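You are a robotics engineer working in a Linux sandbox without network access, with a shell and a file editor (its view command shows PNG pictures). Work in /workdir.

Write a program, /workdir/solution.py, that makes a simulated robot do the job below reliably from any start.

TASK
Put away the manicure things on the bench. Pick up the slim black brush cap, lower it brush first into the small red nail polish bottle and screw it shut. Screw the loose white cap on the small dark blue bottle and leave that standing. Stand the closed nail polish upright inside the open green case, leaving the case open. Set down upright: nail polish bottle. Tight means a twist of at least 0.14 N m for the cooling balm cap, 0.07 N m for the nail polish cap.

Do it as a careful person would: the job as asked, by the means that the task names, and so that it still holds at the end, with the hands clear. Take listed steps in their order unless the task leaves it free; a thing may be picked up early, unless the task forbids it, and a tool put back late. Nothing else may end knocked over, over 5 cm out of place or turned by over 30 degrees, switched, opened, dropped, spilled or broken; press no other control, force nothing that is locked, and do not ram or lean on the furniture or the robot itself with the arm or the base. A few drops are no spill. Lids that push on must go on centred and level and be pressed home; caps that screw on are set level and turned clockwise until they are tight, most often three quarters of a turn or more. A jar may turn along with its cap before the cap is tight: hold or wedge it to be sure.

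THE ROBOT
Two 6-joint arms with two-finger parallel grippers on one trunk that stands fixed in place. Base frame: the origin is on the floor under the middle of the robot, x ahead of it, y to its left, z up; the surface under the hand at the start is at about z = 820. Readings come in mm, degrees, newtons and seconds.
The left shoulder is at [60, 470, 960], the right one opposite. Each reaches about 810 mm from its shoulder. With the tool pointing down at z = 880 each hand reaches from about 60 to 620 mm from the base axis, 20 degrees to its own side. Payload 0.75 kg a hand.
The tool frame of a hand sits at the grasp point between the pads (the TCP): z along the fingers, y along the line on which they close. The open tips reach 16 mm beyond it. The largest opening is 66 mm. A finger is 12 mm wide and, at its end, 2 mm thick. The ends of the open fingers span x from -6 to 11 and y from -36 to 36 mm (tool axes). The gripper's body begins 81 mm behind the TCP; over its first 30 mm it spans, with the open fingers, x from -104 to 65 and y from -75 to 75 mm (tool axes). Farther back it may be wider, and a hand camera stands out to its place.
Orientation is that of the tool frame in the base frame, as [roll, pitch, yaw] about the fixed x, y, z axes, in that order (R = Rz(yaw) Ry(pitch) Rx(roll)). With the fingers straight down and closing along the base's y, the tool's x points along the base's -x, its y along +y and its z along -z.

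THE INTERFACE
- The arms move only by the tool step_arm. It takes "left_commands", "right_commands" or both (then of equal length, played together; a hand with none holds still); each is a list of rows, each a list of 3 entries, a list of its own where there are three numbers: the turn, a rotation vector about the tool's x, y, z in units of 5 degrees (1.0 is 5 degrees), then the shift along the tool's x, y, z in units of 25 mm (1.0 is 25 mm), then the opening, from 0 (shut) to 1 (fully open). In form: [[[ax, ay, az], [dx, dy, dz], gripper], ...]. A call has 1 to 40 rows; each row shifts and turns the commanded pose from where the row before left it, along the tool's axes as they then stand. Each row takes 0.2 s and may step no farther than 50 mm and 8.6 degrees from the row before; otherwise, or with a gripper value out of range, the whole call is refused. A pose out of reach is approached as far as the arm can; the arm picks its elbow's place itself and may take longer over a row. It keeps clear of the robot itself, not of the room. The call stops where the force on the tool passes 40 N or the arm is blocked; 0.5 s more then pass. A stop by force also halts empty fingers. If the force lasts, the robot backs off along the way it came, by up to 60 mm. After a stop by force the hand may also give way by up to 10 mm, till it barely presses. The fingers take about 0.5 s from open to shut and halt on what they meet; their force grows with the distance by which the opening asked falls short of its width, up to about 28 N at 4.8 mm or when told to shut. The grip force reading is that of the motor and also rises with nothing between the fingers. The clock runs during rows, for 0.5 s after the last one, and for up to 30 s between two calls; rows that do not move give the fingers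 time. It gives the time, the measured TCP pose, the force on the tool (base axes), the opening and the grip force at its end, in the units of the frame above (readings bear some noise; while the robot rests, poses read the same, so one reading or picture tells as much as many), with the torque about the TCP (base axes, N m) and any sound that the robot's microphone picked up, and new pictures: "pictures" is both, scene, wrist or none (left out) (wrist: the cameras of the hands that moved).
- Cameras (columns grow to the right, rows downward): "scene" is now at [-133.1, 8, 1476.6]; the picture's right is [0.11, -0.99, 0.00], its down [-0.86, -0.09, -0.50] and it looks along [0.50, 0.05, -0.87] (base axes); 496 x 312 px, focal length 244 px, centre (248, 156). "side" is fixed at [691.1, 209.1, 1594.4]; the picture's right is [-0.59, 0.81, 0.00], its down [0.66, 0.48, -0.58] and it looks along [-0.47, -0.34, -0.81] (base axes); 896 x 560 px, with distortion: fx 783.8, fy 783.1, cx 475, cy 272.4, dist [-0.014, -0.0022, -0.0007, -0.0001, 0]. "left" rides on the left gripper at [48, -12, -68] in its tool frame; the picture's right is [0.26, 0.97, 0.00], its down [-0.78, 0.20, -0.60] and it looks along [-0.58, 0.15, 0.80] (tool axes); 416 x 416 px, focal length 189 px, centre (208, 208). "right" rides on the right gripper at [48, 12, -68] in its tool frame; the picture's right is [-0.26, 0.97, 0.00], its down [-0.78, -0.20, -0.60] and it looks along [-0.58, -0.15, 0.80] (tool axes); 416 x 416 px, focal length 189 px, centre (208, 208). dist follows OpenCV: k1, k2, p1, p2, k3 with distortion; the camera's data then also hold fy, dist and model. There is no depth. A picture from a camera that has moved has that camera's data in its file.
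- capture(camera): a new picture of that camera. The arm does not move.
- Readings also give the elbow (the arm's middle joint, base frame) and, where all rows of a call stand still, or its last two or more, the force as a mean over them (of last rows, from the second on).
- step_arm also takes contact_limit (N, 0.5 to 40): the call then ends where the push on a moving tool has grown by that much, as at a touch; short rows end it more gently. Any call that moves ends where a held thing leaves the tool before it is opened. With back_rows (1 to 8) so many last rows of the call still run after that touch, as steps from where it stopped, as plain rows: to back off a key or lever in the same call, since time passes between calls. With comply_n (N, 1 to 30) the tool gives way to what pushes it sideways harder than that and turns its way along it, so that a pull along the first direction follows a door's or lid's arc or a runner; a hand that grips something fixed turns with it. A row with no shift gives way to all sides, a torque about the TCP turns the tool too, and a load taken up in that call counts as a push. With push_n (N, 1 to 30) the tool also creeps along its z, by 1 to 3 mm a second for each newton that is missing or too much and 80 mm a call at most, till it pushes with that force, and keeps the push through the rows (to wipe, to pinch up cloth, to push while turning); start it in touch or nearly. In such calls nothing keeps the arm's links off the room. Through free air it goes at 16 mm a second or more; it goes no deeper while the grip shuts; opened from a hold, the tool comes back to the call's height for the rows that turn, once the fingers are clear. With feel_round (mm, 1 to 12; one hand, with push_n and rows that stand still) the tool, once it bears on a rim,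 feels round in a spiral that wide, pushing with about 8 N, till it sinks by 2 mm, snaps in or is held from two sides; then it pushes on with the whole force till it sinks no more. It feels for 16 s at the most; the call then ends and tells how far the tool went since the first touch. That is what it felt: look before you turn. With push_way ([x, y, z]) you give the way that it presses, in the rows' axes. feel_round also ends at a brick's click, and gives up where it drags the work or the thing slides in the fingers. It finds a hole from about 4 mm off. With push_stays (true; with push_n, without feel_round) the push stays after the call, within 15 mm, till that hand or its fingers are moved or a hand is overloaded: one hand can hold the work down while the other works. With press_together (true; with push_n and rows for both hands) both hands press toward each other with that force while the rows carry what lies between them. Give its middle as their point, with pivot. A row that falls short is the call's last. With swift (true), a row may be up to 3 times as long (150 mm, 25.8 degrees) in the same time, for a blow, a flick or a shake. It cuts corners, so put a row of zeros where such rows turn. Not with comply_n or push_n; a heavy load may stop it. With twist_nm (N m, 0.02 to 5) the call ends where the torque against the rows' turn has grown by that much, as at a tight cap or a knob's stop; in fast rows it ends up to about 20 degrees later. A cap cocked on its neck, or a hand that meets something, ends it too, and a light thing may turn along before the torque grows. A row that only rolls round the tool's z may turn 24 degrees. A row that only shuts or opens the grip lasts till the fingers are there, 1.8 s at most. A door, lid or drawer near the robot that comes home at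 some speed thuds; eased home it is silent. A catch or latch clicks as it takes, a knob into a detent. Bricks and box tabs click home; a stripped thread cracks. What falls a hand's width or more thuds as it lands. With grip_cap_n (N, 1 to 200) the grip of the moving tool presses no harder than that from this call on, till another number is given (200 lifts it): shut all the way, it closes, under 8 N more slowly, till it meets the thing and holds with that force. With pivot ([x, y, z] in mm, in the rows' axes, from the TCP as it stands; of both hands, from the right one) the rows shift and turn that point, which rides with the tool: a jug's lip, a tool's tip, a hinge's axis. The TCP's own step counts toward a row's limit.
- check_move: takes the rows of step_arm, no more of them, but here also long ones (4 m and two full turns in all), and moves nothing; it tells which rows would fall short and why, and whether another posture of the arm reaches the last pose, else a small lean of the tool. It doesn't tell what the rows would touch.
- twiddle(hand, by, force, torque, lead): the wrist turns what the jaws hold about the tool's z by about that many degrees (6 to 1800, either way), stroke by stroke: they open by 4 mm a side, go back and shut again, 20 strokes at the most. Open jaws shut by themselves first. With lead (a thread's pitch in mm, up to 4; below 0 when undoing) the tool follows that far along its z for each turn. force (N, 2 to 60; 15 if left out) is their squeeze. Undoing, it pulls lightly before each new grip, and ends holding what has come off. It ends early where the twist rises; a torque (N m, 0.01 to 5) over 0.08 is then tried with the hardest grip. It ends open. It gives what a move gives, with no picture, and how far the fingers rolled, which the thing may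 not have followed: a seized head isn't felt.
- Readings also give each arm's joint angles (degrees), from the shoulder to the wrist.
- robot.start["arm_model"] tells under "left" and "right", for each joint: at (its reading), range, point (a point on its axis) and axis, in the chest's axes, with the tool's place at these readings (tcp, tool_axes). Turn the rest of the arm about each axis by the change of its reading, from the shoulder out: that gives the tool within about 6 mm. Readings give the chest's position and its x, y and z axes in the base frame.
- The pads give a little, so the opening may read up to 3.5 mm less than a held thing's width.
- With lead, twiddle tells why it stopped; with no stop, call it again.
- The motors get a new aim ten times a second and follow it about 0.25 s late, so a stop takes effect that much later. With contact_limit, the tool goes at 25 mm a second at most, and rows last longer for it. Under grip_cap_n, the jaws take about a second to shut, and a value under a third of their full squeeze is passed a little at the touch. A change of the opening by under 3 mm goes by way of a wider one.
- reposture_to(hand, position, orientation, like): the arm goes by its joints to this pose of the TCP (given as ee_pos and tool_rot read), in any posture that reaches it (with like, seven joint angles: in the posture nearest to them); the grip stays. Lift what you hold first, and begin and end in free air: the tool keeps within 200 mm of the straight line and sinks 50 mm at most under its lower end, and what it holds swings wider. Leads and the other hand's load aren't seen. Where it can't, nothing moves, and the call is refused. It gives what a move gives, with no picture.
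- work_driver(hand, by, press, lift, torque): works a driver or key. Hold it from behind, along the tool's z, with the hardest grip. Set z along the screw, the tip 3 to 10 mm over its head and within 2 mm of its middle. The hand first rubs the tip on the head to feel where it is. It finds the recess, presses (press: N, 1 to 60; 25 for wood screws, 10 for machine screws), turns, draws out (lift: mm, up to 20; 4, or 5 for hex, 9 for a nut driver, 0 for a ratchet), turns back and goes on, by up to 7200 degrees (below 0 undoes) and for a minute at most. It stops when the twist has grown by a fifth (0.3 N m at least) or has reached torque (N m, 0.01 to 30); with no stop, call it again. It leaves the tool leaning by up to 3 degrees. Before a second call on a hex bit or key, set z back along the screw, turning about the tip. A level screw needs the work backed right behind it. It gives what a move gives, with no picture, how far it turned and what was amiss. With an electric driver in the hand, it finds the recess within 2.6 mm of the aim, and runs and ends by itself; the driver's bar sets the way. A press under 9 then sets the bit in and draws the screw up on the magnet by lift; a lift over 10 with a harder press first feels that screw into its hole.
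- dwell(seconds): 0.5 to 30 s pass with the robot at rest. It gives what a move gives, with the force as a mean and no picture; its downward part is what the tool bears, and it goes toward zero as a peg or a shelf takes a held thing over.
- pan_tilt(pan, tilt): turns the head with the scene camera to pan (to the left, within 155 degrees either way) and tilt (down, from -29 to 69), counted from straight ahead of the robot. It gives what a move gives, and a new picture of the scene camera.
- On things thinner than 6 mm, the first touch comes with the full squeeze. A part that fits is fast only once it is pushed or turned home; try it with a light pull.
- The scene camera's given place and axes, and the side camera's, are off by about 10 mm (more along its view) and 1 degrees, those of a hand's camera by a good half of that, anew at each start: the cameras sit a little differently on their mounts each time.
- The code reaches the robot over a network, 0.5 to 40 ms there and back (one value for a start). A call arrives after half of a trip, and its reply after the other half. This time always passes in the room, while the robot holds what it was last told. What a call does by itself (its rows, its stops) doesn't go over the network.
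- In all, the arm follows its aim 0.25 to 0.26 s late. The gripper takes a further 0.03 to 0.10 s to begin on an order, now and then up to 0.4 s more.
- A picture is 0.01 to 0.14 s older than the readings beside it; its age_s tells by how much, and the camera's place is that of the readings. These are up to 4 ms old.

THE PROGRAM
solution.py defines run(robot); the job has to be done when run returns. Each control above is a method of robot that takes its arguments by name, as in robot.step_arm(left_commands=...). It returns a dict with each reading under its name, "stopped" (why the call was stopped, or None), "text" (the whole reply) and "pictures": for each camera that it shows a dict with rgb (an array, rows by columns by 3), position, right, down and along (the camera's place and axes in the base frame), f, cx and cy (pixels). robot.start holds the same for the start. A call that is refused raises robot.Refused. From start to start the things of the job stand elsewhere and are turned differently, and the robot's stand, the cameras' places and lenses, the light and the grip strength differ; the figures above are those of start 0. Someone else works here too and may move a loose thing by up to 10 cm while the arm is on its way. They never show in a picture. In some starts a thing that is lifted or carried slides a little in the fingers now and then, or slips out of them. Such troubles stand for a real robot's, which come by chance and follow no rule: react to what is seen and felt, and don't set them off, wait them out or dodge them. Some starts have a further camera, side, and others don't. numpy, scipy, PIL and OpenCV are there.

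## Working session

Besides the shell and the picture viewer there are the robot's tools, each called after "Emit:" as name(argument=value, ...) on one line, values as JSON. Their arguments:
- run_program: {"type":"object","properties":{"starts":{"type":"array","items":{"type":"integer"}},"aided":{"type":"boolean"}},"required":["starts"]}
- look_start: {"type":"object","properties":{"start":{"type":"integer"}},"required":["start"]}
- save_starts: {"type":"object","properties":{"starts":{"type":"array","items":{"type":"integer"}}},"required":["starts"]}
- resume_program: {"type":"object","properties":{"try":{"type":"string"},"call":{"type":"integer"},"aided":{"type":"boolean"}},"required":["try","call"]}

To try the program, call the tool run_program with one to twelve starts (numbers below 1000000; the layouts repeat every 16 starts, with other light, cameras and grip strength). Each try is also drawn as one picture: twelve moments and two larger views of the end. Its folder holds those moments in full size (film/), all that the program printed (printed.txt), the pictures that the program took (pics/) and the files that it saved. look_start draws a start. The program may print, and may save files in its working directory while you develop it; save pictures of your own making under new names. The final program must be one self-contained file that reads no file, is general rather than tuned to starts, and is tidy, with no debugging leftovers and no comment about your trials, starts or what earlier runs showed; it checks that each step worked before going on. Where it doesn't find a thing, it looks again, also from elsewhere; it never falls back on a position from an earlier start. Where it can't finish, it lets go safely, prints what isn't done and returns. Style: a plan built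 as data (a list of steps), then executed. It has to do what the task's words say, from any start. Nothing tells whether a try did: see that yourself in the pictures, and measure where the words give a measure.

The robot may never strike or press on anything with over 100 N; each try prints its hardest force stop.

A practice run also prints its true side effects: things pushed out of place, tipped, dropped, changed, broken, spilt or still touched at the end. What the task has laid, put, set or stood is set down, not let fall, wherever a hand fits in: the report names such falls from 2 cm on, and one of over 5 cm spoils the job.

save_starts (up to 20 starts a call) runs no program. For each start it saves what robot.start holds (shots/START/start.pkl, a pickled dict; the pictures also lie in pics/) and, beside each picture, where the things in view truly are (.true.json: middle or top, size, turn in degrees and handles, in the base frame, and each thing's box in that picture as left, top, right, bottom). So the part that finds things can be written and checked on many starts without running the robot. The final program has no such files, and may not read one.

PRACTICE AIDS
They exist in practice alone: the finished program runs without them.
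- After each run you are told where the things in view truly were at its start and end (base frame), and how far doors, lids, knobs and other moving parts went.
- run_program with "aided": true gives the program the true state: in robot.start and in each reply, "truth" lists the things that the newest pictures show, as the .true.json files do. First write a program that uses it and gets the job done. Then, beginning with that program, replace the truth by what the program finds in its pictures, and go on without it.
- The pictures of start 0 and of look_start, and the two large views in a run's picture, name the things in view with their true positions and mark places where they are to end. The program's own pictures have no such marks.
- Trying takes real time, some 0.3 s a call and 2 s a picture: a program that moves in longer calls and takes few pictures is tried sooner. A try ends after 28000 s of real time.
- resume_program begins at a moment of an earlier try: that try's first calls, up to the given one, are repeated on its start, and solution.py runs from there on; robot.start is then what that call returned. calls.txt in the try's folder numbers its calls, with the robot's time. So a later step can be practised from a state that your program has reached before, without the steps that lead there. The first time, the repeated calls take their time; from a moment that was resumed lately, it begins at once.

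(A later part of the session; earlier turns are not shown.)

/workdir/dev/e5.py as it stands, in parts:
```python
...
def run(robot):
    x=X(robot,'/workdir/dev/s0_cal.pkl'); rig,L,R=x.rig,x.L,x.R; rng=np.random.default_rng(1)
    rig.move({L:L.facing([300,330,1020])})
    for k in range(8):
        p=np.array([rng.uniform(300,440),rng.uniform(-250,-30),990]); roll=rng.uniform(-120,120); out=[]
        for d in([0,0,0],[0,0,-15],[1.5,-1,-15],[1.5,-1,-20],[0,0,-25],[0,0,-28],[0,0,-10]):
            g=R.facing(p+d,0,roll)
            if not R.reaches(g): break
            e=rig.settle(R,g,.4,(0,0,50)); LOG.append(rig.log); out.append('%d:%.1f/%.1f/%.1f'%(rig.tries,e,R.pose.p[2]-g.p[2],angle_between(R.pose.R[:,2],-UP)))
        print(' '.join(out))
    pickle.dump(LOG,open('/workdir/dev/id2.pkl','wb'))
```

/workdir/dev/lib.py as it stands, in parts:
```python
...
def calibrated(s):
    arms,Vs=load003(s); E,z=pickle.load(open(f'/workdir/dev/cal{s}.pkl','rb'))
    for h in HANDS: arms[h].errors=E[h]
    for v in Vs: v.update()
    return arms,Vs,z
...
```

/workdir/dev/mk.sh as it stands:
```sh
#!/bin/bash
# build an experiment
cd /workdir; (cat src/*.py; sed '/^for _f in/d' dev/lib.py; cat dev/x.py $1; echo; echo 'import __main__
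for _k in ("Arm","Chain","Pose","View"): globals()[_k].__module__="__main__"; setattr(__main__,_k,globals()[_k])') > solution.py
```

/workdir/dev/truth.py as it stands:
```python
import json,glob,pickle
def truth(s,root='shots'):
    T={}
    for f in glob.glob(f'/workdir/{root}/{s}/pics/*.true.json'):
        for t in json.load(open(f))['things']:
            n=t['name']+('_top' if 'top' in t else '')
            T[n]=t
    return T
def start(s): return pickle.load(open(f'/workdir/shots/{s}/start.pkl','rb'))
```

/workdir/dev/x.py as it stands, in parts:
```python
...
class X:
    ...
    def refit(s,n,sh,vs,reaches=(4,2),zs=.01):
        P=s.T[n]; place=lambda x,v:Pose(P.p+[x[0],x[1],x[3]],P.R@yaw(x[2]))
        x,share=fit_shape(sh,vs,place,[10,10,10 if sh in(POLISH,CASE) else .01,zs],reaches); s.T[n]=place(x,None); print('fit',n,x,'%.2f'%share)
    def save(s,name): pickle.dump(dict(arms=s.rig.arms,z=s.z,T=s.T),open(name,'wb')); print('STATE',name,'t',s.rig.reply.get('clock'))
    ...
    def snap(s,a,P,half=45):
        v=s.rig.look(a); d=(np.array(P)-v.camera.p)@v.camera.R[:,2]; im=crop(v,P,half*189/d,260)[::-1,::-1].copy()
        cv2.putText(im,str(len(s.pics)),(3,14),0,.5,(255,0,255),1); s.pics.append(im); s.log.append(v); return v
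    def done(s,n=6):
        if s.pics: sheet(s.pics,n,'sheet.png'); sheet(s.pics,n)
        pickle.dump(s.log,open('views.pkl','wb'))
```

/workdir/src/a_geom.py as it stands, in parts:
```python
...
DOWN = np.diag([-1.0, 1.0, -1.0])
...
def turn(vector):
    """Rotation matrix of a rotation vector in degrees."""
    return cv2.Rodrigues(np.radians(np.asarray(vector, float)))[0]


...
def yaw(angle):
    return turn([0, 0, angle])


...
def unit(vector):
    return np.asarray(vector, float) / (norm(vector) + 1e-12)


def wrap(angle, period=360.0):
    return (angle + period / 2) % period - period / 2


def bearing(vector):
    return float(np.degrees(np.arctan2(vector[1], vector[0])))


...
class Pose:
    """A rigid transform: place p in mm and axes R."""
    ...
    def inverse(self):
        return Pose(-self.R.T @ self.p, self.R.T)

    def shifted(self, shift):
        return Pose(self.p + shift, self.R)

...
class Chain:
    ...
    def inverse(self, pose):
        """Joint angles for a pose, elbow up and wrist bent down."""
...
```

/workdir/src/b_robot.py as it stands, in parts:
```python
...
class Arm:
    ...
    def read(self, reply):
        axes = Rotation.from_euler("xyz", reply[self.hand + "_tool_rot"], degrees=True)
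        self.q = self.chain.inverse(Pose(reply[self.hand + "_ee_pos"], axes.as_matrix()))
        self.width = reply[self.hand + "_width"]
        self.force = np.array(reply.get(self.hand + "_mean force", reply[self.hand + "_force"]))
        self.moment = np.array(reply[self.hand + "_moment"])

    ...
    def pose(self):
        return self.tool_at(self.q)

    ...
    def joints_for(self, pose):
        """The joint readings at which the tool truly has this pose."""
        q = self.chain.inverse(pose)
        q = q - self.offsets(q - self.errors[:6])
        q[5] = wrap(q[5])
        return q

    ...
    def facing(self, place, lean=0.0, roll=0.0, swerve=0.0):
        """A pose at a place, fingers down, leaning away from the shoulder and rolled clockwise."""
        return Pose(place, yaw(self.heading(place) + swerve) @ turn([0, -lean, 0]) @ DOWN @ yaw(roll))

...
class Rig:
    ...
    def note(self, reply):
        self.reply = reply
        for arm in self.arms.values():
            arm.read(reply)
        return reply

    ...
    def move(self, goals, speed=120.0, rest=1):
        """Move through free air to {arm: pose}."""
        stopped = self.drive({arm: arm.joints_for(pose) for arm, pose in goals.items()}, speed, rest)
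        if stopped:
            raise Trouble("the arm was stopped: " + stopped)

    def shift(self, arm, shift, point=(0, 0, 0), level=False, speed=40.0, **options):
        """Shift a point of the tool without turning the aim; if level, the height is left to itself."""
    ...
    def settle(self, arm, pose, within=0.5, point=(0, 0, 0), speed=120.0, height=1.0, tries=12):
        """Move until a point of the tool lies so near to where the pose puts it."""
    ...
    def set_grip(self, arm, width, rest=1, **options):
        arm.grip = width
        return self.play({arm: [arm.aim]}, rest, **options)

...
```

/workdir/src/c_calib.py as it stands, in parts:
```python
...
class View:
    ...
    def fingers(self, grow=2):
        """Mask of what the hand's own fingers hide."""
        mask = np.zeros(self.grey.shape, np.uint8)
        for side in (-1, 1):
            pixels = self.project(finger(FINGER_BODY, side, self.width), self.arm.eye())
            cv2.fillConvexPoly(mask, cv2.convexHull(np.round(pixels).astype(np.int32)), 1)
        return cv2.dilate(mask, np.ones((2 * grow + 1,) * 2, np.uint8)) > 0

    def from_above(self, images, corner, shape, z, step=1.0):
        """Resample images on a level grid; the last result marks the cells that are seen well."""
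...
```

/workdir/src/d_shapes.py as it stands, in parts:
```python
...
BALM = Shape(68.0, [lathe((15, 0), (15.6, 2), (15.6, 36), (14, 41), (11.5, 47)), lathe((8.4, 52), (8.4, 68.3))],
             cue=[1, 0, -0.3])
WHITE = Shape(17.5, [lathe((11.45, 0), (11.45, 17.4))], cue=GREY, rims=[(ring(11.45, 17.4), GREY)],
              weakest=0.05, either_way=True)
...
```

Emit:
resume_program(try="004_start0", call=81, aided=true)

```text
start 0: the program ran to its end; ended at 122 s after 51 calls; force stops 0; side effects: bench polish/cap is still touched; picture: runs/009_start0/film.png
truly, at the start (base frame, mm): nail polish bottle middle [462.0, -185.0, 837.0], turned -163.0 degrees; cooling balm bottle middle [430.0, -12.0, 854.0], turned -52.0 degrees; travel soap case top [339.0, 160.0, 823.0], turned 179.0 degrees; travel soap case lid middle [338.0, 108.0, 887.0], turned to 120.0 degrees (shut 0.0, open 140.0); travel soap case middle [339.0, 160.0, 838.0], turned 179.0 degrees; cooling balm cap middle [340.0, 0.0, 829.0], turned -90.0 degrees; hand soap pump middle [554.0, 250.0, 975.0], slid to -0.0 (shut 0.0, open 12.0); nail polish cap middle [400.0, -200.0, 850.0], turned -90.0 degrees; hand soap bottle middle [565.0, 250.0, 886.0], turned -90.0 degrees; mouthwash cap middle [555.0, 370.0, 982.0], turned -90.0 degrees; mouthwash bottle middle [555.0, 370.0, 904.0], turned -90.0 degrees; lipstick cap middle [540.0, -270.0, 871.0], turned -90.0 degrees; wax pot middle [590.0, -72.0, 864.0], turned -110.0 degrees; nail tip stand middle [640.0, 155.0, 833.0], turned -90.0 degrees; makeup sponge middle [555.0, -200.0, 834.0]; lipstick middle [540.0, -270.0, 853.0], turned -90.0 degrees
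truly, at the end (base frame, mm): nail polish bottle middle [463.0, -86.0, 837.0], turned -162.0 degrees; cooling balm bottle middle [430.0, -12.0, 854.0], turned -52.0 degrees; travel soap case top [339.0, 160.0, 823.0], turned 179.0 degrees; nail polish cap middle [463.0, -87.0, 860.0], turned 3.0 degrees; cooling balm cap middle [340.0, 0.0, 829.0], turned -90.0 degrees; travel soap case lid middle [338.0, 108.0, 887.0], turned to 120.0 degrees (shut 0.0, open 140.0); wax pot middle [590.0, -72.0, 864.0], turned -110.0 degrees; makeup sponge middle [555.0, -200.0, 834.0]; travel soap case middle [339.0, 160.0, 838.0], turned 179.0 degrees; lipstick cap middle [540.0, -270.0, 871.0], turned -90.0 degrees; lipstick middle [540.0, -270.0, 853.0], turned -90.0 degrees; face cream lid middle [680.0, -220.0, 866.0], turned -90.0 degrees; face cream jar middle [680.0, -220.0, 844.0], turned -90.0 degrees; wax warmer dial middle [718.0, -45.0, 857.0], turned to 0.0 degrees (shut 0.0, open 180.0); hand soap pump middle [554.0, 250.0, 975.0], slid to -0.0 (shut 0.0, open 12.0); middle bench drawer middle [460.0, 149.0, 669.0], slid to 0.0 (shut 0.0, open 400.0)
truly, parts that move: travel soap case lid turns from 0 (shut) to 140 (open) degrees: 120 at the start, 120 to 120 on the way, 120 at the end; hand soap pump slides from 0 (shut) to 12 (open) mm: -0 at the start, -0 to -0 on the way, -0 at the end; sprung arm of the tongs turns from 0 (shut) to 12 (open) degrees: 12 at the start, 12 to 12 on the way, 12 at the end; middle bench drawer slides from 0 (shut) to 400 (open) mm: 0 at the start, 0 to 0 on the way, 0 at the end; right bench drawer slides from 0 (shut) to 400 (open) mm: 0 at the start, 0 to 0 on the way, 0 at the end; wax warmer dial turns from 0 (shut) to 180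 (open) degrees: 0 at the start, 0 to 0 on the way, 0 at the end; straightener arm turns from -9 (shut) to 0 (open) degrees: -9 at the start, -9 to -9 on the way, -9 at the end
.2 27.8  
   truth [('ish bottle', [464.0, -86.0, 837.0], -162.0, 0), ('polish cap', [465.0, -86.0, 869.0], 3.0, 0)]
1 0.1 t107.0 p [463.1 -90.   68.7] tilt [0.1 0.1] q6 -129.8 lag6 0.01 F [5. 4. 5.] Mz -0.02 w 14.2 28.1  
   truth [('ish bottle', [465.0, -86.0, 838.0], -162.0, 0), ('polish cap', [464.0, -86.0, 861.0], 3.0, 0)]
11 0.7 t115.9 p [462.8 -90.   61.8] tilt [0.7 0.6] q6 -129.7 lag6 0.00 F [15. 14. 26.] Mz -0.02 w 14.3 28.0  
   truth [('ish bottle', [464.0, -86.0, 837.0], -162.0, 1), ('polish cap', [464.0, -86.0, 860.0], 3.0, 1)]
STATE /workdir/dev/s0_in.pkl t 115.9
down t117.1 p [462.1 -90.5  60.6] tilt [0.7 0.8] q6 -129.7 lag6 0.00 F [14. 13. 27.] Mz -0.01 w 14.3 28.4  
   truth [('ish bottle', [464.0, -86.0, 837.0], -162.0, 1), ('polish cap', [464.0, -86.0, 860.0], 3.0, 1)]
down t118.2 p [462.1 -90.5  60.3] tilt [0.7 0.8] q6 -129.7 lag6 0.01 F [13. 12. 28.] Mz -0.06 w 14.3 28.7  
   truth [('ish bottle', [464.0, -86.0, 837.0], -162.0, 1), ('polish cap', [463.0, -86.0, 860.0], 3.0, 1)]
down t119.3 p [462.1 -90.6  57.4] tilt [0.7 0.8] q6 -129.7 lag6 0.01 F [14. 14. 28.] Mz -0.02 w 14.3 28.2  
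   truth [('ish bottle', [464.0, -86.0, 837.0], -162.0, 1), ('polish cap', [463.0, -87.0, 860.0], 3.0, 1)]
down t120.4 p [461.9 -90.6  57. ] tilt [0.8 0.9] q6 -129.7 lag6 0.01 F [10.  9. 29.] Mz 0.00 w 14.4 28.2  
   truth [('ish bottle', [464.0, -86.0, 837.0], -162.0, 0), ('polish cap', [463.0, -87.0, 860.0], 3.0, 0)]
down t121.5 p [461.8 -90.6  54.8] tilt [0.8 0.9] q6 -129.7 lag6 0.01 F [10. 10. 28.] Mz -0.02 w 14.4 28.3  
   truth [('ish bottle', [463.0, -86.0, 837.0], -162.0, 0), ('polish cap', [463.0, -87.0, 860.0], 3.0, 1)]
clock: 121.5
left_ee_pos: [390.0, 20.6, 922.4]
left_tool_rot: [176.9, 38.6, 120.5]
left_force: [-1.5, 2.6, 1.4]
left_mean force: [-1.73, 2.23, 1.75]
left_moment: [0.08, 0.05, -0.01]
left_width: 66.1
left_grasp_force: 0.0
left_joint angles: [53.5, 21.8, 0.0, 95.7, 1.6, 23.9, -6.2]
left_elbow: [157.8, 336.7, 1216.9]
right_ee_pos: [460.9, -82.9, 874.7]
right_tool_rot: [-178.2, -1.8, -6.2]
right_force: [10.5, 9.2, 28.4]
right_mean force: [10.29, 9.84, 28.36]
right_moment: [-0.38, 0.35, -0.02]
right_width: 14.4
right_grasp_force: 28.3
right_joint angles: [44.1, 44.8, 0.0, 56.0, -0.3, 76.6, -129.7]
right_elbow: [242.6, -292.4, 1130.6]
right joints allow a turn about the tool's z of: [300.0, -40.0]
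chest position: [-0.4, 0.2, 960.2]
chest axes: [[1.0, 0.0, 0.0004], [0.0, 1.0, -0.0001], [-0.0004, 0.0001, 1.0]]
head pan, tilt: [6.2, 59.9]
```

View /workdir/v/a.png

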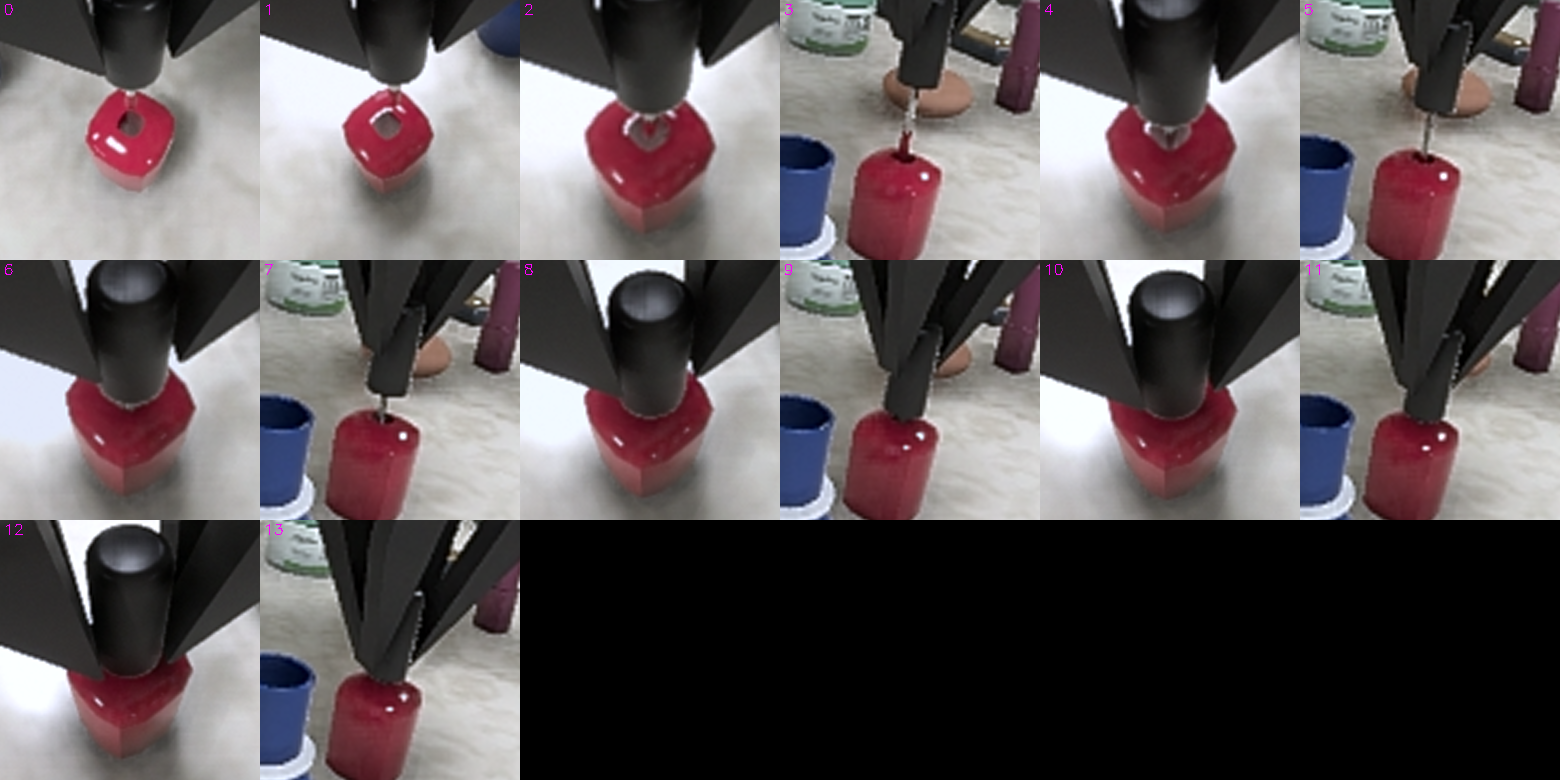

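```bash
cd /workdir; grep -n " 107.0 s" runs/009_start0/calls.txt; head -12 runs/009_start0/printed.txt | cut -c1-160; cat > dev/e8.py <<'EOF'
def run(robot):
    x=X(robot,'/workdir/dev/s0_in.pkl'); rig,L,R=x.rig,x.L,x.R; B='nail polish cap'; P='nail polish bottle'; r=x.T[P].p
    def tr():
        T={t['name']:t for t in rig.reply['truth'] if 'centre' in t}; return ' '.join('%s %s/%s'%(T[n]['centre'],T[n]['yaw'],T[n]['tilt']) for n in(B,P) if n in T).replace('.0','')
    def sh(tag): p=R.pose; print(tag,'%.0f'%R.q[5],(p.p-[r[0],r[1],x.z]).round(1),R.force.round(0),'%.2f'%R.moment[2],tr(),rig.reply['stopped'] or '')
    try:
        Z=[[0,0,0],[0,0,0],0]
        rig.note(robot.step_arm(right_commands=[Z]*5,push_n=10)); sh('push'); print(rig.reply['text'].split('\n')[0][:200])
        for i in range(14):
            rig.note(robot.step_arm(right_commands=[[[0,0,2],[0,0,0],0]]*2+[Z]*2,push_n=10)); sh('')
        x.snap(R,r+[0,0,35],30); x.snap(L,r+[0,0,45])
    finally: x.done()
EOF
dev/mk.sh dev/e8.py
```

```text
109:109 107.0 s step_arm
110:110 107.0 s capture
111:111 107.0 s capture
   truth [('ish bottle', [464.0, -86.0, 837.0], -162.0, 0), ('polish cap', [465.0, -84.0, 906.0], 4.0, 0)]
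fit nail polish bottle [ 0.14 -0.52 -0.65  1.06] 0.66
4 0.3 t100.0 p [463.5 -89.9  93.4] tilt [-0.1 -0.2] q6 -129.8 lag6 0.02 F [8. 9. 4.] Mz -0.02 w 14.2 27.7  
   truth [('ish bottle', [464.0, -86.0, 837.0], -162.0, 0), ('polish cap', [465.0, -86.0, 886.0], 3.0, 0)]
7 0.4 t105.4 p [463.  -89.9  84.8] tilt [-0.2 -0.1] q6 -129.8 lag6 0.15 F [9. 8. 4.] Mz 0.02 w 14.2 27.5  
   truth [('ish bottle', [464.0, -86.0, 837.0], -162.0, 0), ('polish cap', [464.0, -86.0, 878.0], 3.0, 0)]
1 0.2 t106.2 p [463.2 -89.9  76. ] tilt [-0.  0.] q6 -129.8 lag6 0.01 F [6. 6. 5.] Mz 0.01 w 14.2 27.8  
   truth [('ish bottle', [464.0, -86.0, 837.0], -162.0, 0), ('polish cap', [465.0, -86.0, 869.0], 3.0, 0)]
1 0.1 t107.0 p [463.1 -90.   68.7] tilt [0.1 0.1] q6 -129.8 lag6 0.01 F [5. 4. 5.] Mz -0.02 w 14.2 28.1  
   truth [('ish bottle', [465.0, -86.0, 838.0], -162.0, 0), ('polish cap', [464.0, -86.0, 861.0], 3.0, 0)]
11 0.7 t115.9 p [462.8 -90.   61.8] tilt [0.7 0.6] q6 -129.7 lag6 0.00 F [15. 14. 26.] Mz -0.02 w 14.3 28.0  
   truth [('ish bottle', [464.0, -86.0, 837.0], -162.0, 1), ('polish cap', [464.0, -86.0, 860.0], 3.0, 1)]
```

Emit:
resume_program(try="009_start0", call=111, aided=true)

```text
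start 0: the program ran to its end; ended at 127 s after 17 calls; force stops 0; side effects: bench polish/cap is still touched; picture: runs/010_start0/film.png
truly, at the start (base frame, mm): nail polish bottle middle [462.0, -185.0, 837.0], turned -163.0 degrees; cooling balm bottle middle [430.0, -12.0, 854.0], turned -52.0 degrees; travel soap case top [339.0, 160.0, 823.0], turned 179.0 degrees; travel soap case lid middle [338.0, 108.0, 887.0], turned to 120.0 degrees (shut 0.0, open 140.0); travel soap case middle [339.0, 160.0, 838.0], turned 179.0 degrees; cooling balm cap middle [340.0, 0.0, 829.0], turned -90.0 degrees; hand soap pump middle [554.0, 250.0, 975.0], slid to -0.0 (shut 0.0, open 12.0); nail polish cap middle [400.0, -200.0, 850.0], turned -90.0 degrees; hand soap bottle middle [565.0, 250.0, 886.0], turned -90.0 degrees; mouthwash cap middle [555.0, 370.0, 982.0], turned -90.0 degrees; mouthwash bottle middle [555.0, 370.0, 904.0], turned -90.0 degrees; lipstick cap middle [540.0, -270.0, 871.0], turned -90.0 degrees; wax pot middle [590.0, -72.0, 864.0], turned -110.0 degrees; nail tip stand middle [640.0, 155.0, 833.0], turned -90.0 degrees; makeup sponge middle [555.0, -200.0, 834.0]; lipstick middle [540.0, -270.0, 853.0], turned -90.0 degrees
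truly, at the end (base frame, mm): nail polish bottle middle [468.0, -84.0, 837.0], turned 92.0 degrees; cooling balm bottle middle [430.0, -12.0, 854.0], turned -52.0 degrees; travel soap case top [339.0, 160.0, 823.0], turned 179.0 degrees; nail polish cap middle [468.0, -84.0, 858.0], turned 85.0 degrees; cooling balm cap middle [340.0, 0.0, 829.0], turned -90.0 degrees; travel soap case lid middle [338.0, 108.0, 887.0], turned to 120.0 degrees (shut 0.0, open 140.0); wax pot middle [590.0, -72.0, 864.0], turned -110.0 degrees; makeup sponge middle [555.0, -200.0, 834.0]; travel soap case middle [339.0, 160.0, 838.0], turned 179.0 degrees; lipstick cap middle [540.0, -270.0, 871.0], turned -90.0 degrees; lipstick middle [540.0, -270.0, 853.0], turned -90.0 degrees; face cream lid middle [680.0, -220.0, 866.0], turned -90.0 degrees; wax warmer dial middle [718.0, -45.0, 857.0], turned to 0.0 degrees (shut 0.0, open 180.0); face cream jar middle [680.0, -220.0, 844.0], turned -90.0 degrees; hand soap pump middle [554.0, 250.0, 975.0], slid to -0.0 (shut 0.0, open 12.0); middle bench drawer middle [460.0, 149.0, 669.0], slid to 0.0 (shut 0.0, open 400.0)
truly, parts that move: travel soap case lid turns from 0 (shut) to 140 (open) degrees: 120 at the start, 120 to 120 on the way, 120 at the end; hand soap pump slides from 0 (shut) to 12 (open) mm: -0 at the start, -0 to -0 on the way, -0 at the end; wax warmer dial turns from 0 (shut) to 180 (open) degrees: 0 at the start, 0 to 0 on the way, 0 at the end; straightener arm turns from -9 (shut) to 0 (open) degrees: -9 at the start, -9 to -9 on the way, -9 at the end; middle bench drawer slides from 0 (shut) to 400 (open) mm: 0 at the start, 0 to 0 on the way, 0 at the end
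push -130 [ 0.8  0.7 68.4] [10.  9. 13.] 0.00 [465, -85, 860] 3/0 [465, -86, 837] -162/0 
clock: 108.5
 -110 [ 1.2  1.2 68.1] [ 7.  6. 14.] 0.00 [465, -85, 860] -16/0 [465, -85, 837] -163/0 
 -90 [ 1.7  1.4 68.1] [ 1.  1. 12.] 0.03 [466, -85, 860] -36/1 [465, -85, 837] -164/0 
 -70 [ 2.   1.7 67.8] [11. 11. 16.] 0.07 [466, -85, 860] -56/1 [466, -85, 837] -164/0 
 -50 [ 2.2  2.2 67.5] [ 6.  5. 15.] 0.06 [466, -85, 859] -77/0 [466, -85, 837] -165/0 
 -30 [ 2.7  2.5 67.1] [ 5.  4. 16.] 0.03 [466, -84, 859] -97/0 [466, -84, 837] -165/0 
 -10 [ 2.7  2.3 67. ] [-6. -7. 10.] 0.07 [466, -84, 859] -117/0 [466, -84, 837] -165/0 
 10 [ 3.3  2.3 66.6] [ 1. -0. 14.] 0.06 [466, -84, 859] -137/0 [466, -84, 837] -166/0 
 30 [ 3.5  2.  66.5] [ 5.  4. 14.] 0.06 [466, -84, 858] -157/1 [466, -84, 837] -166/0 
 50 [ 3.7  2.  66.4] [-2. -3. 10.] 0.06 [467, -84, 858] -176/1 [467, -83, 837] -175/1 
 70 [ 4.9  1.7 66.3] [-3. -5. 13.] 0.10 [468, -84, 858] 164/1 [468, -84, 837] 165/1 
 90 [ 5.3  1.3 66.2] [-1. -4. 13.] 0.10 [469, -84, 858] 144/1 [469, -84, 837] 147/1 
 110 [ 5.2  1.3 66. ] [ 3.  0. 14.] 0.10 [469, -84, 858] 125/1 [469, -84, 837] 131/0 
 130 [ 5.   1.4 65.7] [ 1. -1. 16.] 0.08 [469, -84, 858] 105/1 [469, -84, 837] 111/0 
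 150 [ 4.2  1.5 65.7] [ 3.  1. 15.] 0.08 [468, -84, 858] 85/0 [468, -84, 837] 92/0
```

```bash
cd /workdir
cat > dev/e9.py <<'EOF'
def run(robot):
    x=X(robot,'/workdir/dev/s0_in.pkl'); rig,L,R=x.rig,x.L,x.R; B='nail polish cap'; P='nail polish bottle'; r=x.T[P].p
    def tr():
        T={t['name']:t for t in rig.reply['truth'] if 'centre' in t}; return ' '.join('%s %s/%s'%(T[n]['centre'],T[n]['yaw'],T[n]['tilt']) for n in(B,P) if n in T).replace('.0','')
    def sh(tag): print(tag,'%.0f'%R.q[5],R.force.round(0),'%.2f'%(R.moment@R.pose.R[:,2]),L.width,tr(),rig.reply['stopped'] or '',[l for l in rig.reply['text'].split('\n') if 'sound' in l.lower() or 'heard' in l.lower()] or '')
    try:
        R.grip=0; L.grip=66
        rig.move({L:L.facing([300,200,1000],40)})
        body=R.pose.inverse()@Pose([R.pose.p[0],R.pose.p[1],x.z],yaw(92))
        rig.move({R:R.pose.shifted([-10,-10,50])},60); rig.move({R:R.facing([330,-130,1000],0,0)}); x.snap(R,R.pose([0,0,40])); sh('lift')
        M=np.array([300,0,1000.]); u=unit([0,1,-1]); w=unit([0,-1,-1]); base=turn([45,0,0])@yaw(90)@DOWN
        rolls=[k for k in range(-100,-10) if abs(wrap(bearing((base@yaw(k)@body.R)[0,:2]),90))<.6]; print(rolls)
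        A=Pose(M-u*(body.p[2]-17),base@yaw(rolls[0])); H=Pose(M,np.c_[-u,np.cross(w,-u),w])
        print(R.joints_for(A).round(0),L.joints_for(H).round(0))
        rig.move({R:A,L:H.shifted(-70*w)}); rig.settle(R,A,1.5,height=2); x.snap(L,M); x.snap(R,M)
        rig.settle(L,H,1.5,speed=60,height=2); x.snap(L,M); sh('at')
        rig.set_grip(L,0,3); x.snap(L,M); x.snap(R,M); sh('held'); x.save('/workdir/dev/s0_air.pkl')
        Z=[[0,0,0],[0,0,0],0]
        for i in range(18):
            rig.note(robot.step_arm(right_commands=[[[0,0,1],[0,0,0],0],Z])); sh('')
        x.snap(L,M); x.snap(R,M)
        im=robot.capture(camera='side')['pictures']['side']['rgb']; x.pics.append(cv2.resize(im[60:460,200:600],(260,260)))
    finally: x.done(5)
EOF
dev/mk.sh dev/e9.py; tail -1 runs/010_start0/calls.txt
```

```text
128 127.0 s capture
```

Emit:
resume_program(try="010_start0", call=128, aided=true)

```text
start 0: the program ran to its end; ended at 165 s after 37 calls; force stops 0; side effects: bench polish tipped; bench polish is still touched; bench polish/cap is still touched; picture: runs/011_start0/film.png
truly, at the start (base frame, mm): nail polish bottle middle [462.0, -185.0, 837.0], turned -163.0 degrees; cooling balm bottle middle [430.0, -12.0, 854.0], turned -52.0 degrees; travel soap case top [339.0, 160.0, 823.0], turned 179.0 degrees; travel soap case lid middle [338.0, 108.0, 887.0], turned to 120.0 degrees (shut 0.0, open 140.0); travel soap case middle [339.0, 160.0, 838.0], turned 179.0 degrees; cooling balm cap middle [340.0, 0.0, 829.0], turned -90.0 degrees; hand soap pump middle [554.0, 250.0, 975.0], slid to -0.0 (shut 0.0, open 12.0); nail polish cap middle [400.0, -200.0, 850.0], turned -90.0 degrees; hand soap bottle middle [565.0, 250.0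, 886.0], turned -90.0 degrees; mouthwash cap middle [555.0, 370.0, 982.0], turned -90.0 degrees; mouthwash bottle middle [555.0, 370.0, 904.0], turned -90.0 degrees; lipstick cap middle [540.0, -270.0, 871.0], turned -90.0 degrees; wax pot middle [590.0, -72.0, 864.0], turned -110.0 degrees; nail tip stand middle [640.0, 155.0, 833.0], turned -90.0 degrees; makeup sponge middle [555.0, -200.0, 834.0]; lipstick middle [540.0, -270.0, 853.0], turned -90.0 degrees
truly, at the end (base frame, mm): nail polish bottle middle [300.0, 1.0, 998.0], turned 1.0 degrees; cooling balm bottle middle [430.0, -12.0, 854.0], turned -52.0 degrees; travel soap case top [339.0, 160.0, 823.0], turned 179.0 degrees; nail polish cap middle [301.0, -13.0, 1013.0], turned -10.0 degrees; travel soap case lid middle [338.0, 108.0, 887.0], turned to 120.0 degrees (shut 0.0, open 140.0); cooling balm cap middle [340.0, 0.0, 829.0], turned -90.0 degrees; travel soap case middle [339.0, 160.0, 838.0], turned 179.0 degrees; wax pot middle [590.0, -72.0, 864.0], turned -110.0 degrees; hand soap pump middle [554.0, 250.0, 975.0], slid to -0.0 (shut 0.0, open 12.0); makeup sponge middle [555.0, -200.0, 834.0]; lipstick cap middle [540.0, -270.0, 871.0], turned -90.0 degrees; hand soap bottle middle [565.0, 250.0, 886.0], turned -90.0 degrees; lipstick middle [540.0, -270.0, 853.0], turned -90.0 degrees; gel nail tip middle [640.0, 117.0, 849.0], turned -90.0 degrees; middle bench drawer middle [460.0, 149.0, 669.0], slid to 0.0 (shut 0.0, open 400.0); gel nail tip middle [640.0, 136.0, 849.0], turned -90.0 degrees
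truly, parts that move: travel soap case lid turns from 0 (shut) to 140 (open) degrees: 120 at the start, 120 to 120 on the way, 120 at the end; hand soap pump slides from 0 (shut) to 12 (open) mm: -0 at the start, -0 to -0 on the way, -0 at the end; wax warmer dial turns from 0 (shut) to 180 (open) degrees: 0 at the start, 0 to 0 on the way, 0 at the end; middle bench drawer slides from 0 (shut) to 400 (open) mm: 0 at the start, 0 to 0 on the way, 0 at the end
lift 1 [11. 14.  2.] 0.04 66.1 [331, -128, 974] -117/1 [331, -128, 953] -110/1  
[-72, -71]
[  52.    6.   99.   39.   43. -132.] [ 53.  12.  97.  42.  41. 113.]
at -133 [1. 1. 5.] -0.06 66.1 [301, -13, 1015] -4/46 [300, 2, 1000] 1/46  
held -133 [-0. -0.  5.] -0.04 24.7 [301, -13, 1014] -3/46 [300, 2, 1000] 1/46  
STATE /workdir/dev/s0_air.pkl t 148.4
 -129 [ 1. -2.  4.] -0.12 24.7 [301, -13, 1014] -7/46 [300, 2, 1000] 1/46  
 -124 [-3. -4.  2.] -0.25 24.7 [301, -13, 1014] -10/46 [300, 2, 1000] 1/46  
 -119 [-1. -2.  4.] -0.11 24.7 [301, -13, 1014] -10/46 [300, 2, 1000] 1/46  
 -114 [-1. -2.  4.] -0.30 24.7 [301, -13, 1014] -10/46 [300, 2, 999] 1/46  
 -110 [2. 0. 7.] -0.34 24.7 [301, -13, 1014] -10/46 [300, 2, 999] 1/46  
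 -104 [-2. -6.  1.] -0.14 24.7 [301, -13, 1014] -10/46 [300, 2, 999] 1/46  
 -99 [-0. -1.  3.] -0.28 24.7 [301, -13, 1014] -10/46 [300, 2, 999] 1/46  
 -95 [4. 2. 7.] -0.30 24.7 [301, -13, 1013] -10/46 [300, 2, 999] 1/46  
 -89 [-2. -4.  1.] -0.12 24.7 [301, -13, 1013] -10/46 [300, 2, 999] 1/46  
 -84 [-1. -6.  2.] -0.23 24.7 [301, -13, 1013] -10/46 [300, 2, 999] 1/46  
 -80 [ 2. -1.  5.] -0.32 24.7 [301, -13, 1013] -10/46 [300, 2, 999] 1/46  
 -74 [-6. -9. -2.] -0.14 24.7 [301, -13, 1013] -10/46 [300, 2, 999] 1/46  
 -70 [ 0. -1.  5.] -0.34 24.7 [301, -13, 1013] -10/46 [300, 2, 999] 1/46  
 -64 [-2. -5.  2.] -0.30 24.7 [301, -13, 1013] -10/46 [300, 2, 999] 1/46  
 -60 [-2. -3.  1.] -0.30 24.7 [301, -13, 1013] -10/46 [300, 2, 999] 1/46  
 -54 [-6. -8. -1.] -0.17 24.7 [301, -13, 1013] -10/46 [300, 2, 999] 1/46  
 -50 [ 1. -1.  3.] -0.39 24.7 [301, -13, 1013] -10/46 [300, 2, 998] 1/46  
 -44 [-6. -8. -2.] -0.16 24.7 [301, -13, 1013] -10/46 [300, 1, 998] 1/46
```

View /workdir/v/a.png

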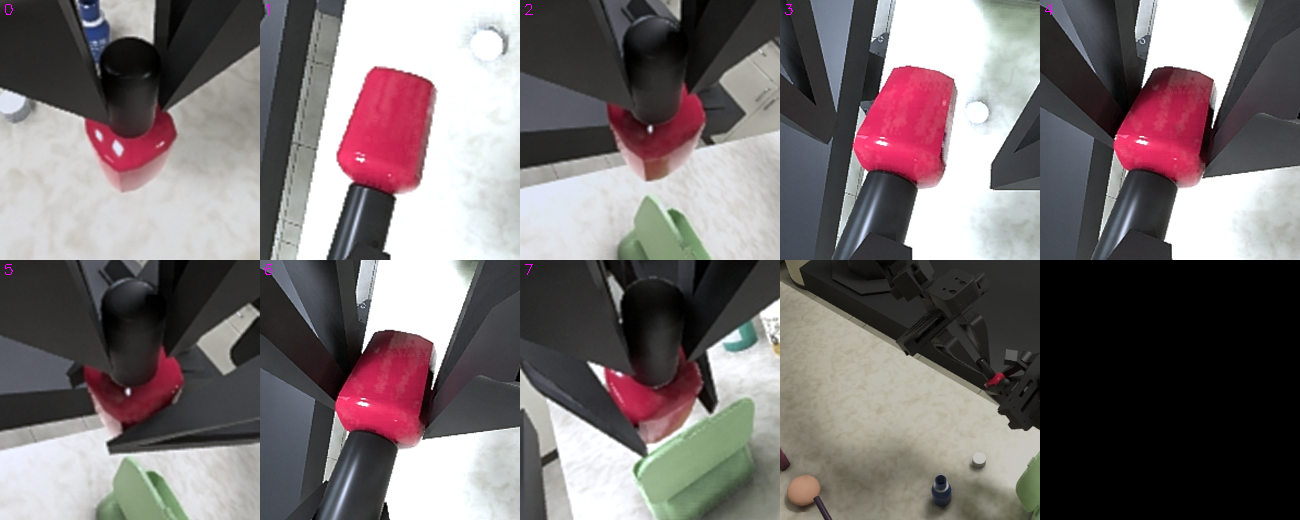

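```bash
cd /workdir
cat > dev/e10.py <<'EOF'
def run(robot):
    x=X(robot,'/workdir/dev/s0_cal.pkl'); rig,L,R=x.rig,x.L,x.R; B='cooling balm cap'; P='cooling balm bottle'; r=x.T[P].p; c=x.T[B].p
    def tr():
        T={t['name']:t for t in rig.reply.get('truth',[]) if 'centre' in t}; return ' '.join('%s %s/%s'%(T[n]['centre'],T[n]['yaw'],T[n]['tilt']) for n in(B,P) if n in T).replace('.0','')
    def sh(tag): print(tag,'%.0f'%R.q[5],(R.pose.p-[r[0],r[1],x.z]).round(1),R.force.round(0),'%.2f'%(R.moment@R.pose.R[:,2]),R.width,tr(),rig.reply['stopped'] or '',[l for l in rig.reply['text'].split('\n') if 'sound' in l.lower() or 'heard' in l.lower()] or '')
    try:
        rig.move({L:L.facing([330,200,1000],30)})
        g=R.facing(r+[0,0,30],25); rig.settle(R,g.shifted([0,0,60]),3,height=5); v=x.snap(R,r+[0,0,35]); x.refit(P,BALM,[v],(8,4,2)); r=x.T[P].p; sh('above')
        g=R.facing(r+[0,0,30],25); R.grip=56; rig.settle(R,g,1,speed=60,height=1.5); x.snap(R,r+[0,0,35]); rig.set_grip(R,0,3); sh('grip'); x.snap(R,r+[0,0,35])
        d=np.array([-5,-65,0]); rig.move({R:g.shifted([0,0,25])},60); rig.move({R:g.shifted(d+[0,0,25])},60); sh('carried')
        rig.settle(R,g.shifted(d+[0,0,8]),2,height=2)
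        for i in range(5): rig.shift(R,[0,0,-2.5]); sh('down'); 
        rig.set_grip(R,56,3); sh('open'); rig.move({R:g.shifted(d+[0,0,70])},60); x.T[P]=x.T[P].shifted(d)
        rig.settle(R,R.facing(c+[0,0,70],0,-60),2,height=4); v=x.snap(R,c+[0,0,10]); x.refit(B,WHITE,[v]); c=x.T[B].p
        R.grip=40; rig.settle(R,R.facing(c+[0,0,30],0,-130),1,height=2); rig.settle(R,R.facing(c+[0,0,18],0,-130),.6,speed=40); x.snap(R,c+[0,0,10],30)
        rig.set_grip(R,27); rig.set_grip(R,0,3); sh('cap'); x.snap(R,c+[0,0,10],30); h=R.pose.p[2]-x.z
        rig.move({R:R.facing(c+[0,-10,110],0,-130)},60); r=x.T[P].p; rig.move({L:L.facing([350,40,945],40,swerve=0)})
        rig.settle(R,R.facing(r+[0,0,68+h+15],0,-130),1,height=2); v=x.snap(R,r+[0,0,60]); w=x.snap(L,r+[0,0,60]); x.refit(P,BALM,[v,w],(8,4,2)); r=x.T[P].p
        rig.settle(R,R.facing(r+[0,0,68+h+3],0,-130),.5,(0,0,18),40); x.snap(R,r+[0,0,60]); x.snap(L,r+[0,0,60]); sh('over'); x.save('/workdir/dev/s0_blue.pkl')
        Z=[[0,0,0],[0,0,0],0]
        for i in range(3): rig.note(robot.step_arm(right_commands=[Z]*5,push_n=8)); sh('push')
        x.snap(R,r+[0,0,60]); x.snap(L,r+[0,0,60])
        for i in range(7): rig.note(robot.step_arm(right_commands=[[[0,0,2],[0,0,0],0]]*4+[Z]*2,push_n=10)); sh('')
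        x.snap(R,r+[0,0,60]); x.snap(L,r+[0,0,60])
    finally: x.done(5)
EOF
dev/mk.sh dev/e10.py
```

```text
(no output)
```

Emit:
resume_program(try="004_start0", call=24, aided=true)

```text
start 0: the program ran to its end; ended at 101 s after 73 calls; force stops 0; side effects: blue vial tipped; blue vial was pushed out of place; blue vial/cap is still touched; picture: runs/012_start0/film.png
truly, at the start (base frame, mm): nail polish bottle middle [462.0, -185.0, 837.0], turned -163.0 degrees; cooling balm bottle middle [430.0, -12.0, 854.0], turned -52.0 degrees; travel soap case top [339.0, 160.0, 823.0], turned 179.0 degrees; travel soap case lid middle [338.0, 108.0, 887.0], turned to 120.0 degrees (shut 0.0, open 140.0); travel soap case middle [339.0, 160.0, 838.0], turned 179.0 degrees; cooling balm cap middle [340.0, 0.0, 829.0], turned -90.0 degrees; hand soap pump middle [554.0, 250.0, 975.0], slid to -0.0 (shut 0.0, open 12.0); nail polish cap middle [400.0, -200.0, 850.0], turned -90.0 degrees; hand soap bottle middle [565.0, 250.0, 886.0], turned -90.0 degrees; mouthwash cap middle [555.0, 370.0, 982.0], turned -90.0 degrees; mouthwash bottle middle [555.0, 370.0, 904.0], turned -90.0 degrees; lipstick cap middle [540.0, -270.0, 871.0], turned -90.0 degrees; wax pot middle [590.0, -72.0, 864.0], turned -110.0 degrees; nail tip stand middle [640.0, 155.0, 833.0], turned -90.0 degrees; makeup sponge middle [555.0, -200.0, 834.0]; lipstick middle [540.0, -270.0, 853.0], turned -90.0 degrees
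truly, at the end (base frame, mm): nail polish bottle middle [462.0, -185.0, 837.0], turned -163.0 degrees; cooling balm bottle middle [398.0, -31.0, 836.0], turned 33.0 degrees; travel soap case top [339.0, 160.0, 823.0], turned 179.0 degrees; cooling balm cap middle [446.0, -78.0, 830.0], turned -22.0 degrees; travel soap case lid middle [338.0, 108.0, 887.0], turned to 120.0 degrees (shut 0.0, open 140.0); nail polish cap middle [400.0, -200.0, 850.0], turned -90.0 degrees; travel soap case middle [339.0, 160.0, 838.0], turned 179.0 degrees; wax pot middle [590.0, -72.0, 864.0], turned -110.0 degrees; makeup sponge middle [555.0, -200.0, 834.0]; lipstick middle [540.0, -270.0, 853.0], turned -90.0 degrees; lipstick cap middle [540.0, -270.0, 871.0], turned -90.0 degrees; face cream jar middle [680.0, -220.0, 844.0], turned -90.0 degrees; wax warmer dial middle [718.0, -45.0, 857.0], turned to 0.0 degrees (shut 0.0, open 180.0); face cream lid middle [680.0, -220.0, 866.0], turned -90.0 degrees; gel nail tip middle [640.0, 117.0, 849.0], turned -90.0 degrees; hand soap pump middle [554.0, 250.0, 975.0], slid to -0.0 (shut 0.0, open 12.0)
truly, parts that move: travel soap case lid turns from 0 (shut) to 140 (open) degrees: 120 at the start, 120 to 120 on the way, 120 at the end; hand soap pump slides from 0 (shut) to 12 (open) mm: -0 at the start, -0 to -0 on the way, -0 at the end; middle bench drawer slides from 0 (shut) to 400 (open) mm: 0 at the start, 0 to 0 on the way, 0 at the end; wax warmer dial turns from 0 (shut) to 180 (open) degrees: 0 at the start, 0 to 0 on the way, 0 at the end
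fit cooling balm bottle [ 0.74  0.14 -0.   -0.  ] 0.58
above 1 [-0.4 -1.5 88. ] [-11. -14.   1.] 0.10 66.1 [340, 0, 829] -90/0 [430, -12, 854] -52/0  
grip -0 [-0.3  0.9 29.2] [3. 4. 6.] -0.07 30.7 [340, 0, 829] -90/0 [430, -11, 854] -52/0  
carried -7 [ -6.3 -63.2  56.5] [12. 15. -4.] -0.04 30.7 [340, 0, 829] -90/0 [423, -77, 868] -49/4  
down -6 [ -3.2 -63.4  39.2] [ 7.  5. 32.] -0.01 30.9 [340, 0, 829] -90/0 [426, -77, 854] -50/1  
down -6 [ -3.2 -63.3  38.9] [ 6.  4. 33.] -0.03 30.7 [340, 0, 829] -90/0 [426, -76, 854] -50/1  
down -6 [ -3.1 -63.2  38.5] [ 4.  3. 34.] -0.01 30.7 [340, 0, 829] -90/0 [426, -76, 854] -50/1  
down -7 [ -3.  -63.   38.4] [ 2.  0. 35.] -0.05 30.7 [340, 0, 829] -90/0 [426, -76, 854] -49/1  
down -7 [ -2.7 -62.6  37.9] [ 1.  0. 36.] -0.08 30.7 [340, 0, 829] -90/0 [426, -76, 854] -49/1  
open -6 [ -8.  -67.4  17.3] [ 1. -1. 26.] -0.02 52.6 [340, 0, 829] -90/0 [426, -76, 854] -49/0  
fit cooling balm cap [ 0.5  -0.02 -0.   -0.  ] 0.94
cap -130 [-90.3  13.   17.5] [ -9. -16.   1.] -0.01 22.0 [340, 0, 829] -90/0 [398, -31, 836] 33/90  
fit cooling balm bottle [ 1.76  0.51 -0.    0.  ] 0.06
over -130 [ 0.  -0.4 88.9] [-16. -16.  -3.] 0.04 22.0 [428, -77, 901] -102/2 [398, -31, 836] 33/90  
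STATE /workdir/dev/s0_blue.pkl t 83.8
push -130 [ 1.7  1.3 75.3] [-4. -3.  3.] 0.01 22.0 [430, -75, 887] -102/2 [398, -31, 836] 33/90  
push -130 [ 2.2  1.7 58.6] [1. 1. 5.] -0.02 22.0 [431, -75, 870] -102/2 [398, -31, 836] 33/90  
push -130 [ 3.5  2.7 42.9] [1. 2. 5.] 0.03 22.0 [431, -74, 855] -102/2 [398, -31, 836] 33/90  
 -91 [ 4.6  3.2 18.6] [3. 3. 5.] -0.02 22.0 [432, -73, 830] -142/2 [398, -31, 836] 33/90  
 -51 [ 9.3  2.3 17.7] [ 3.  1. 15.] -0.12 22.0 [437, -74, 829] 178/2 [398, -31, 836] 33/90  
 -11 [11.4  1.  17.3] [-0. -4. 13.] -0.13 22.0 [439, -75, 829] 138/2 [398, -31, 836] 33/90  
 29 [13.3  0.1 17.2] [ 4. -1. 13.] -0.07 22.0 [441, -76, 829] 98/1 [398, -31, 836] 33/90  
 69 [14.6 -0.2 17.3] [ -4. -11.  11.] -0.12 22.0 [442, -76, 829] 58/2 [398, -31, 836] 33/90  
 109 [15.8  0.  17.6] [ 4. -3. 12.] -0.15 22.0 [444, -76, 829] 18/3 [398, -31, 836] 33/90  
 149 [17.7 -2.2 17.6] [ -3. -11.  12.] -0.12 22.0 [446, -78, 830] -22/3 [398, -31, 836] 33/90
```

View /workdir/v/a.png

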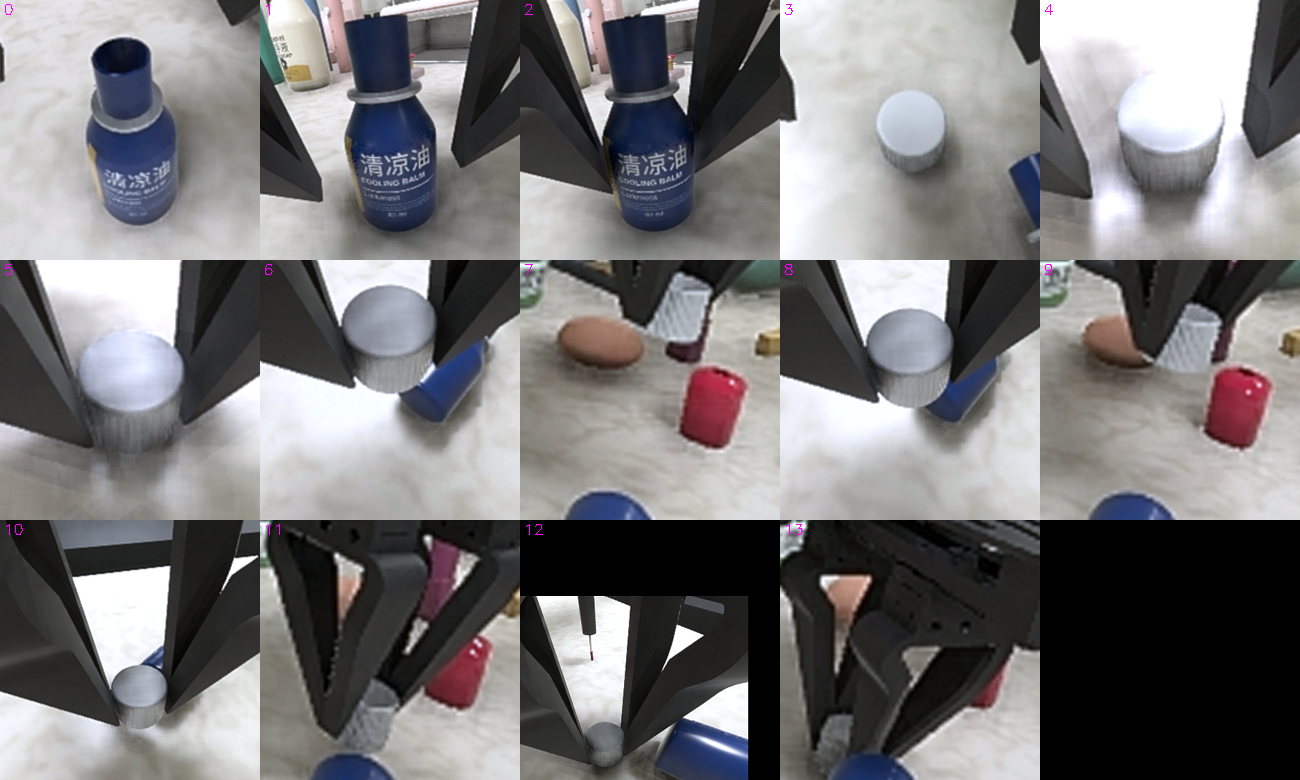

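```bash
cd /workdir
cat > dev/a13.py <<'EOF'
exec(open('/workdir/dev/lib.py').read())
ims=[]
for s in (0,10,14):
    arms,Vs,z=calibrated(s); V=[v for v in Vs if v.tag[0] in('survey','roll') or v.tag in ('survey','roll')]
    if not V: print({str(v.tag) for v in Vs}); break
    corner=(150,-480); shape=(320,200)
    acc=[]
    for v in V:
        rgb,fing,seen=v.from_above([v.rgb,v.fingers()],corner,shape,z,3.0); rgb[~seen|(fing>0)]=np.nan; acc.append(rgb)
    m=np.nan_to_num(np.nanmedian(acc,0)); ims.append(np.uint8(np.clip(m*215,0,255)).transpose(1,0,2)[::-1,::-1])
    print(s,len(V))
    last=V
ims=[cv2.resize(i,None,fx=1.6,fy=1.6) for i in ims]
row=np.hstack(ims); w=row.shape[1]//4
b=np.hstack([cv2.resize(np.uint8(np.clip(v.rgb*215,0,255))[::-1,::-1],(w,w)) for v in (last[2],last[4],last[6],last[7])])
cv2.imwrite('/workdir/v/a.png',np.vstack([row[:,:4*w],b])[...,::-1])
EOF
python dev/a13.py 2>&1 | grep -v -i warn
```

```text
  m=np.nan_to_num(np.nanmedian(acc,0)); ims.append(np.uint8(np.clip(m*215,0,255)).transpose(1,0,2)[::-1,::-1])
0 24
10 24
14 24
```

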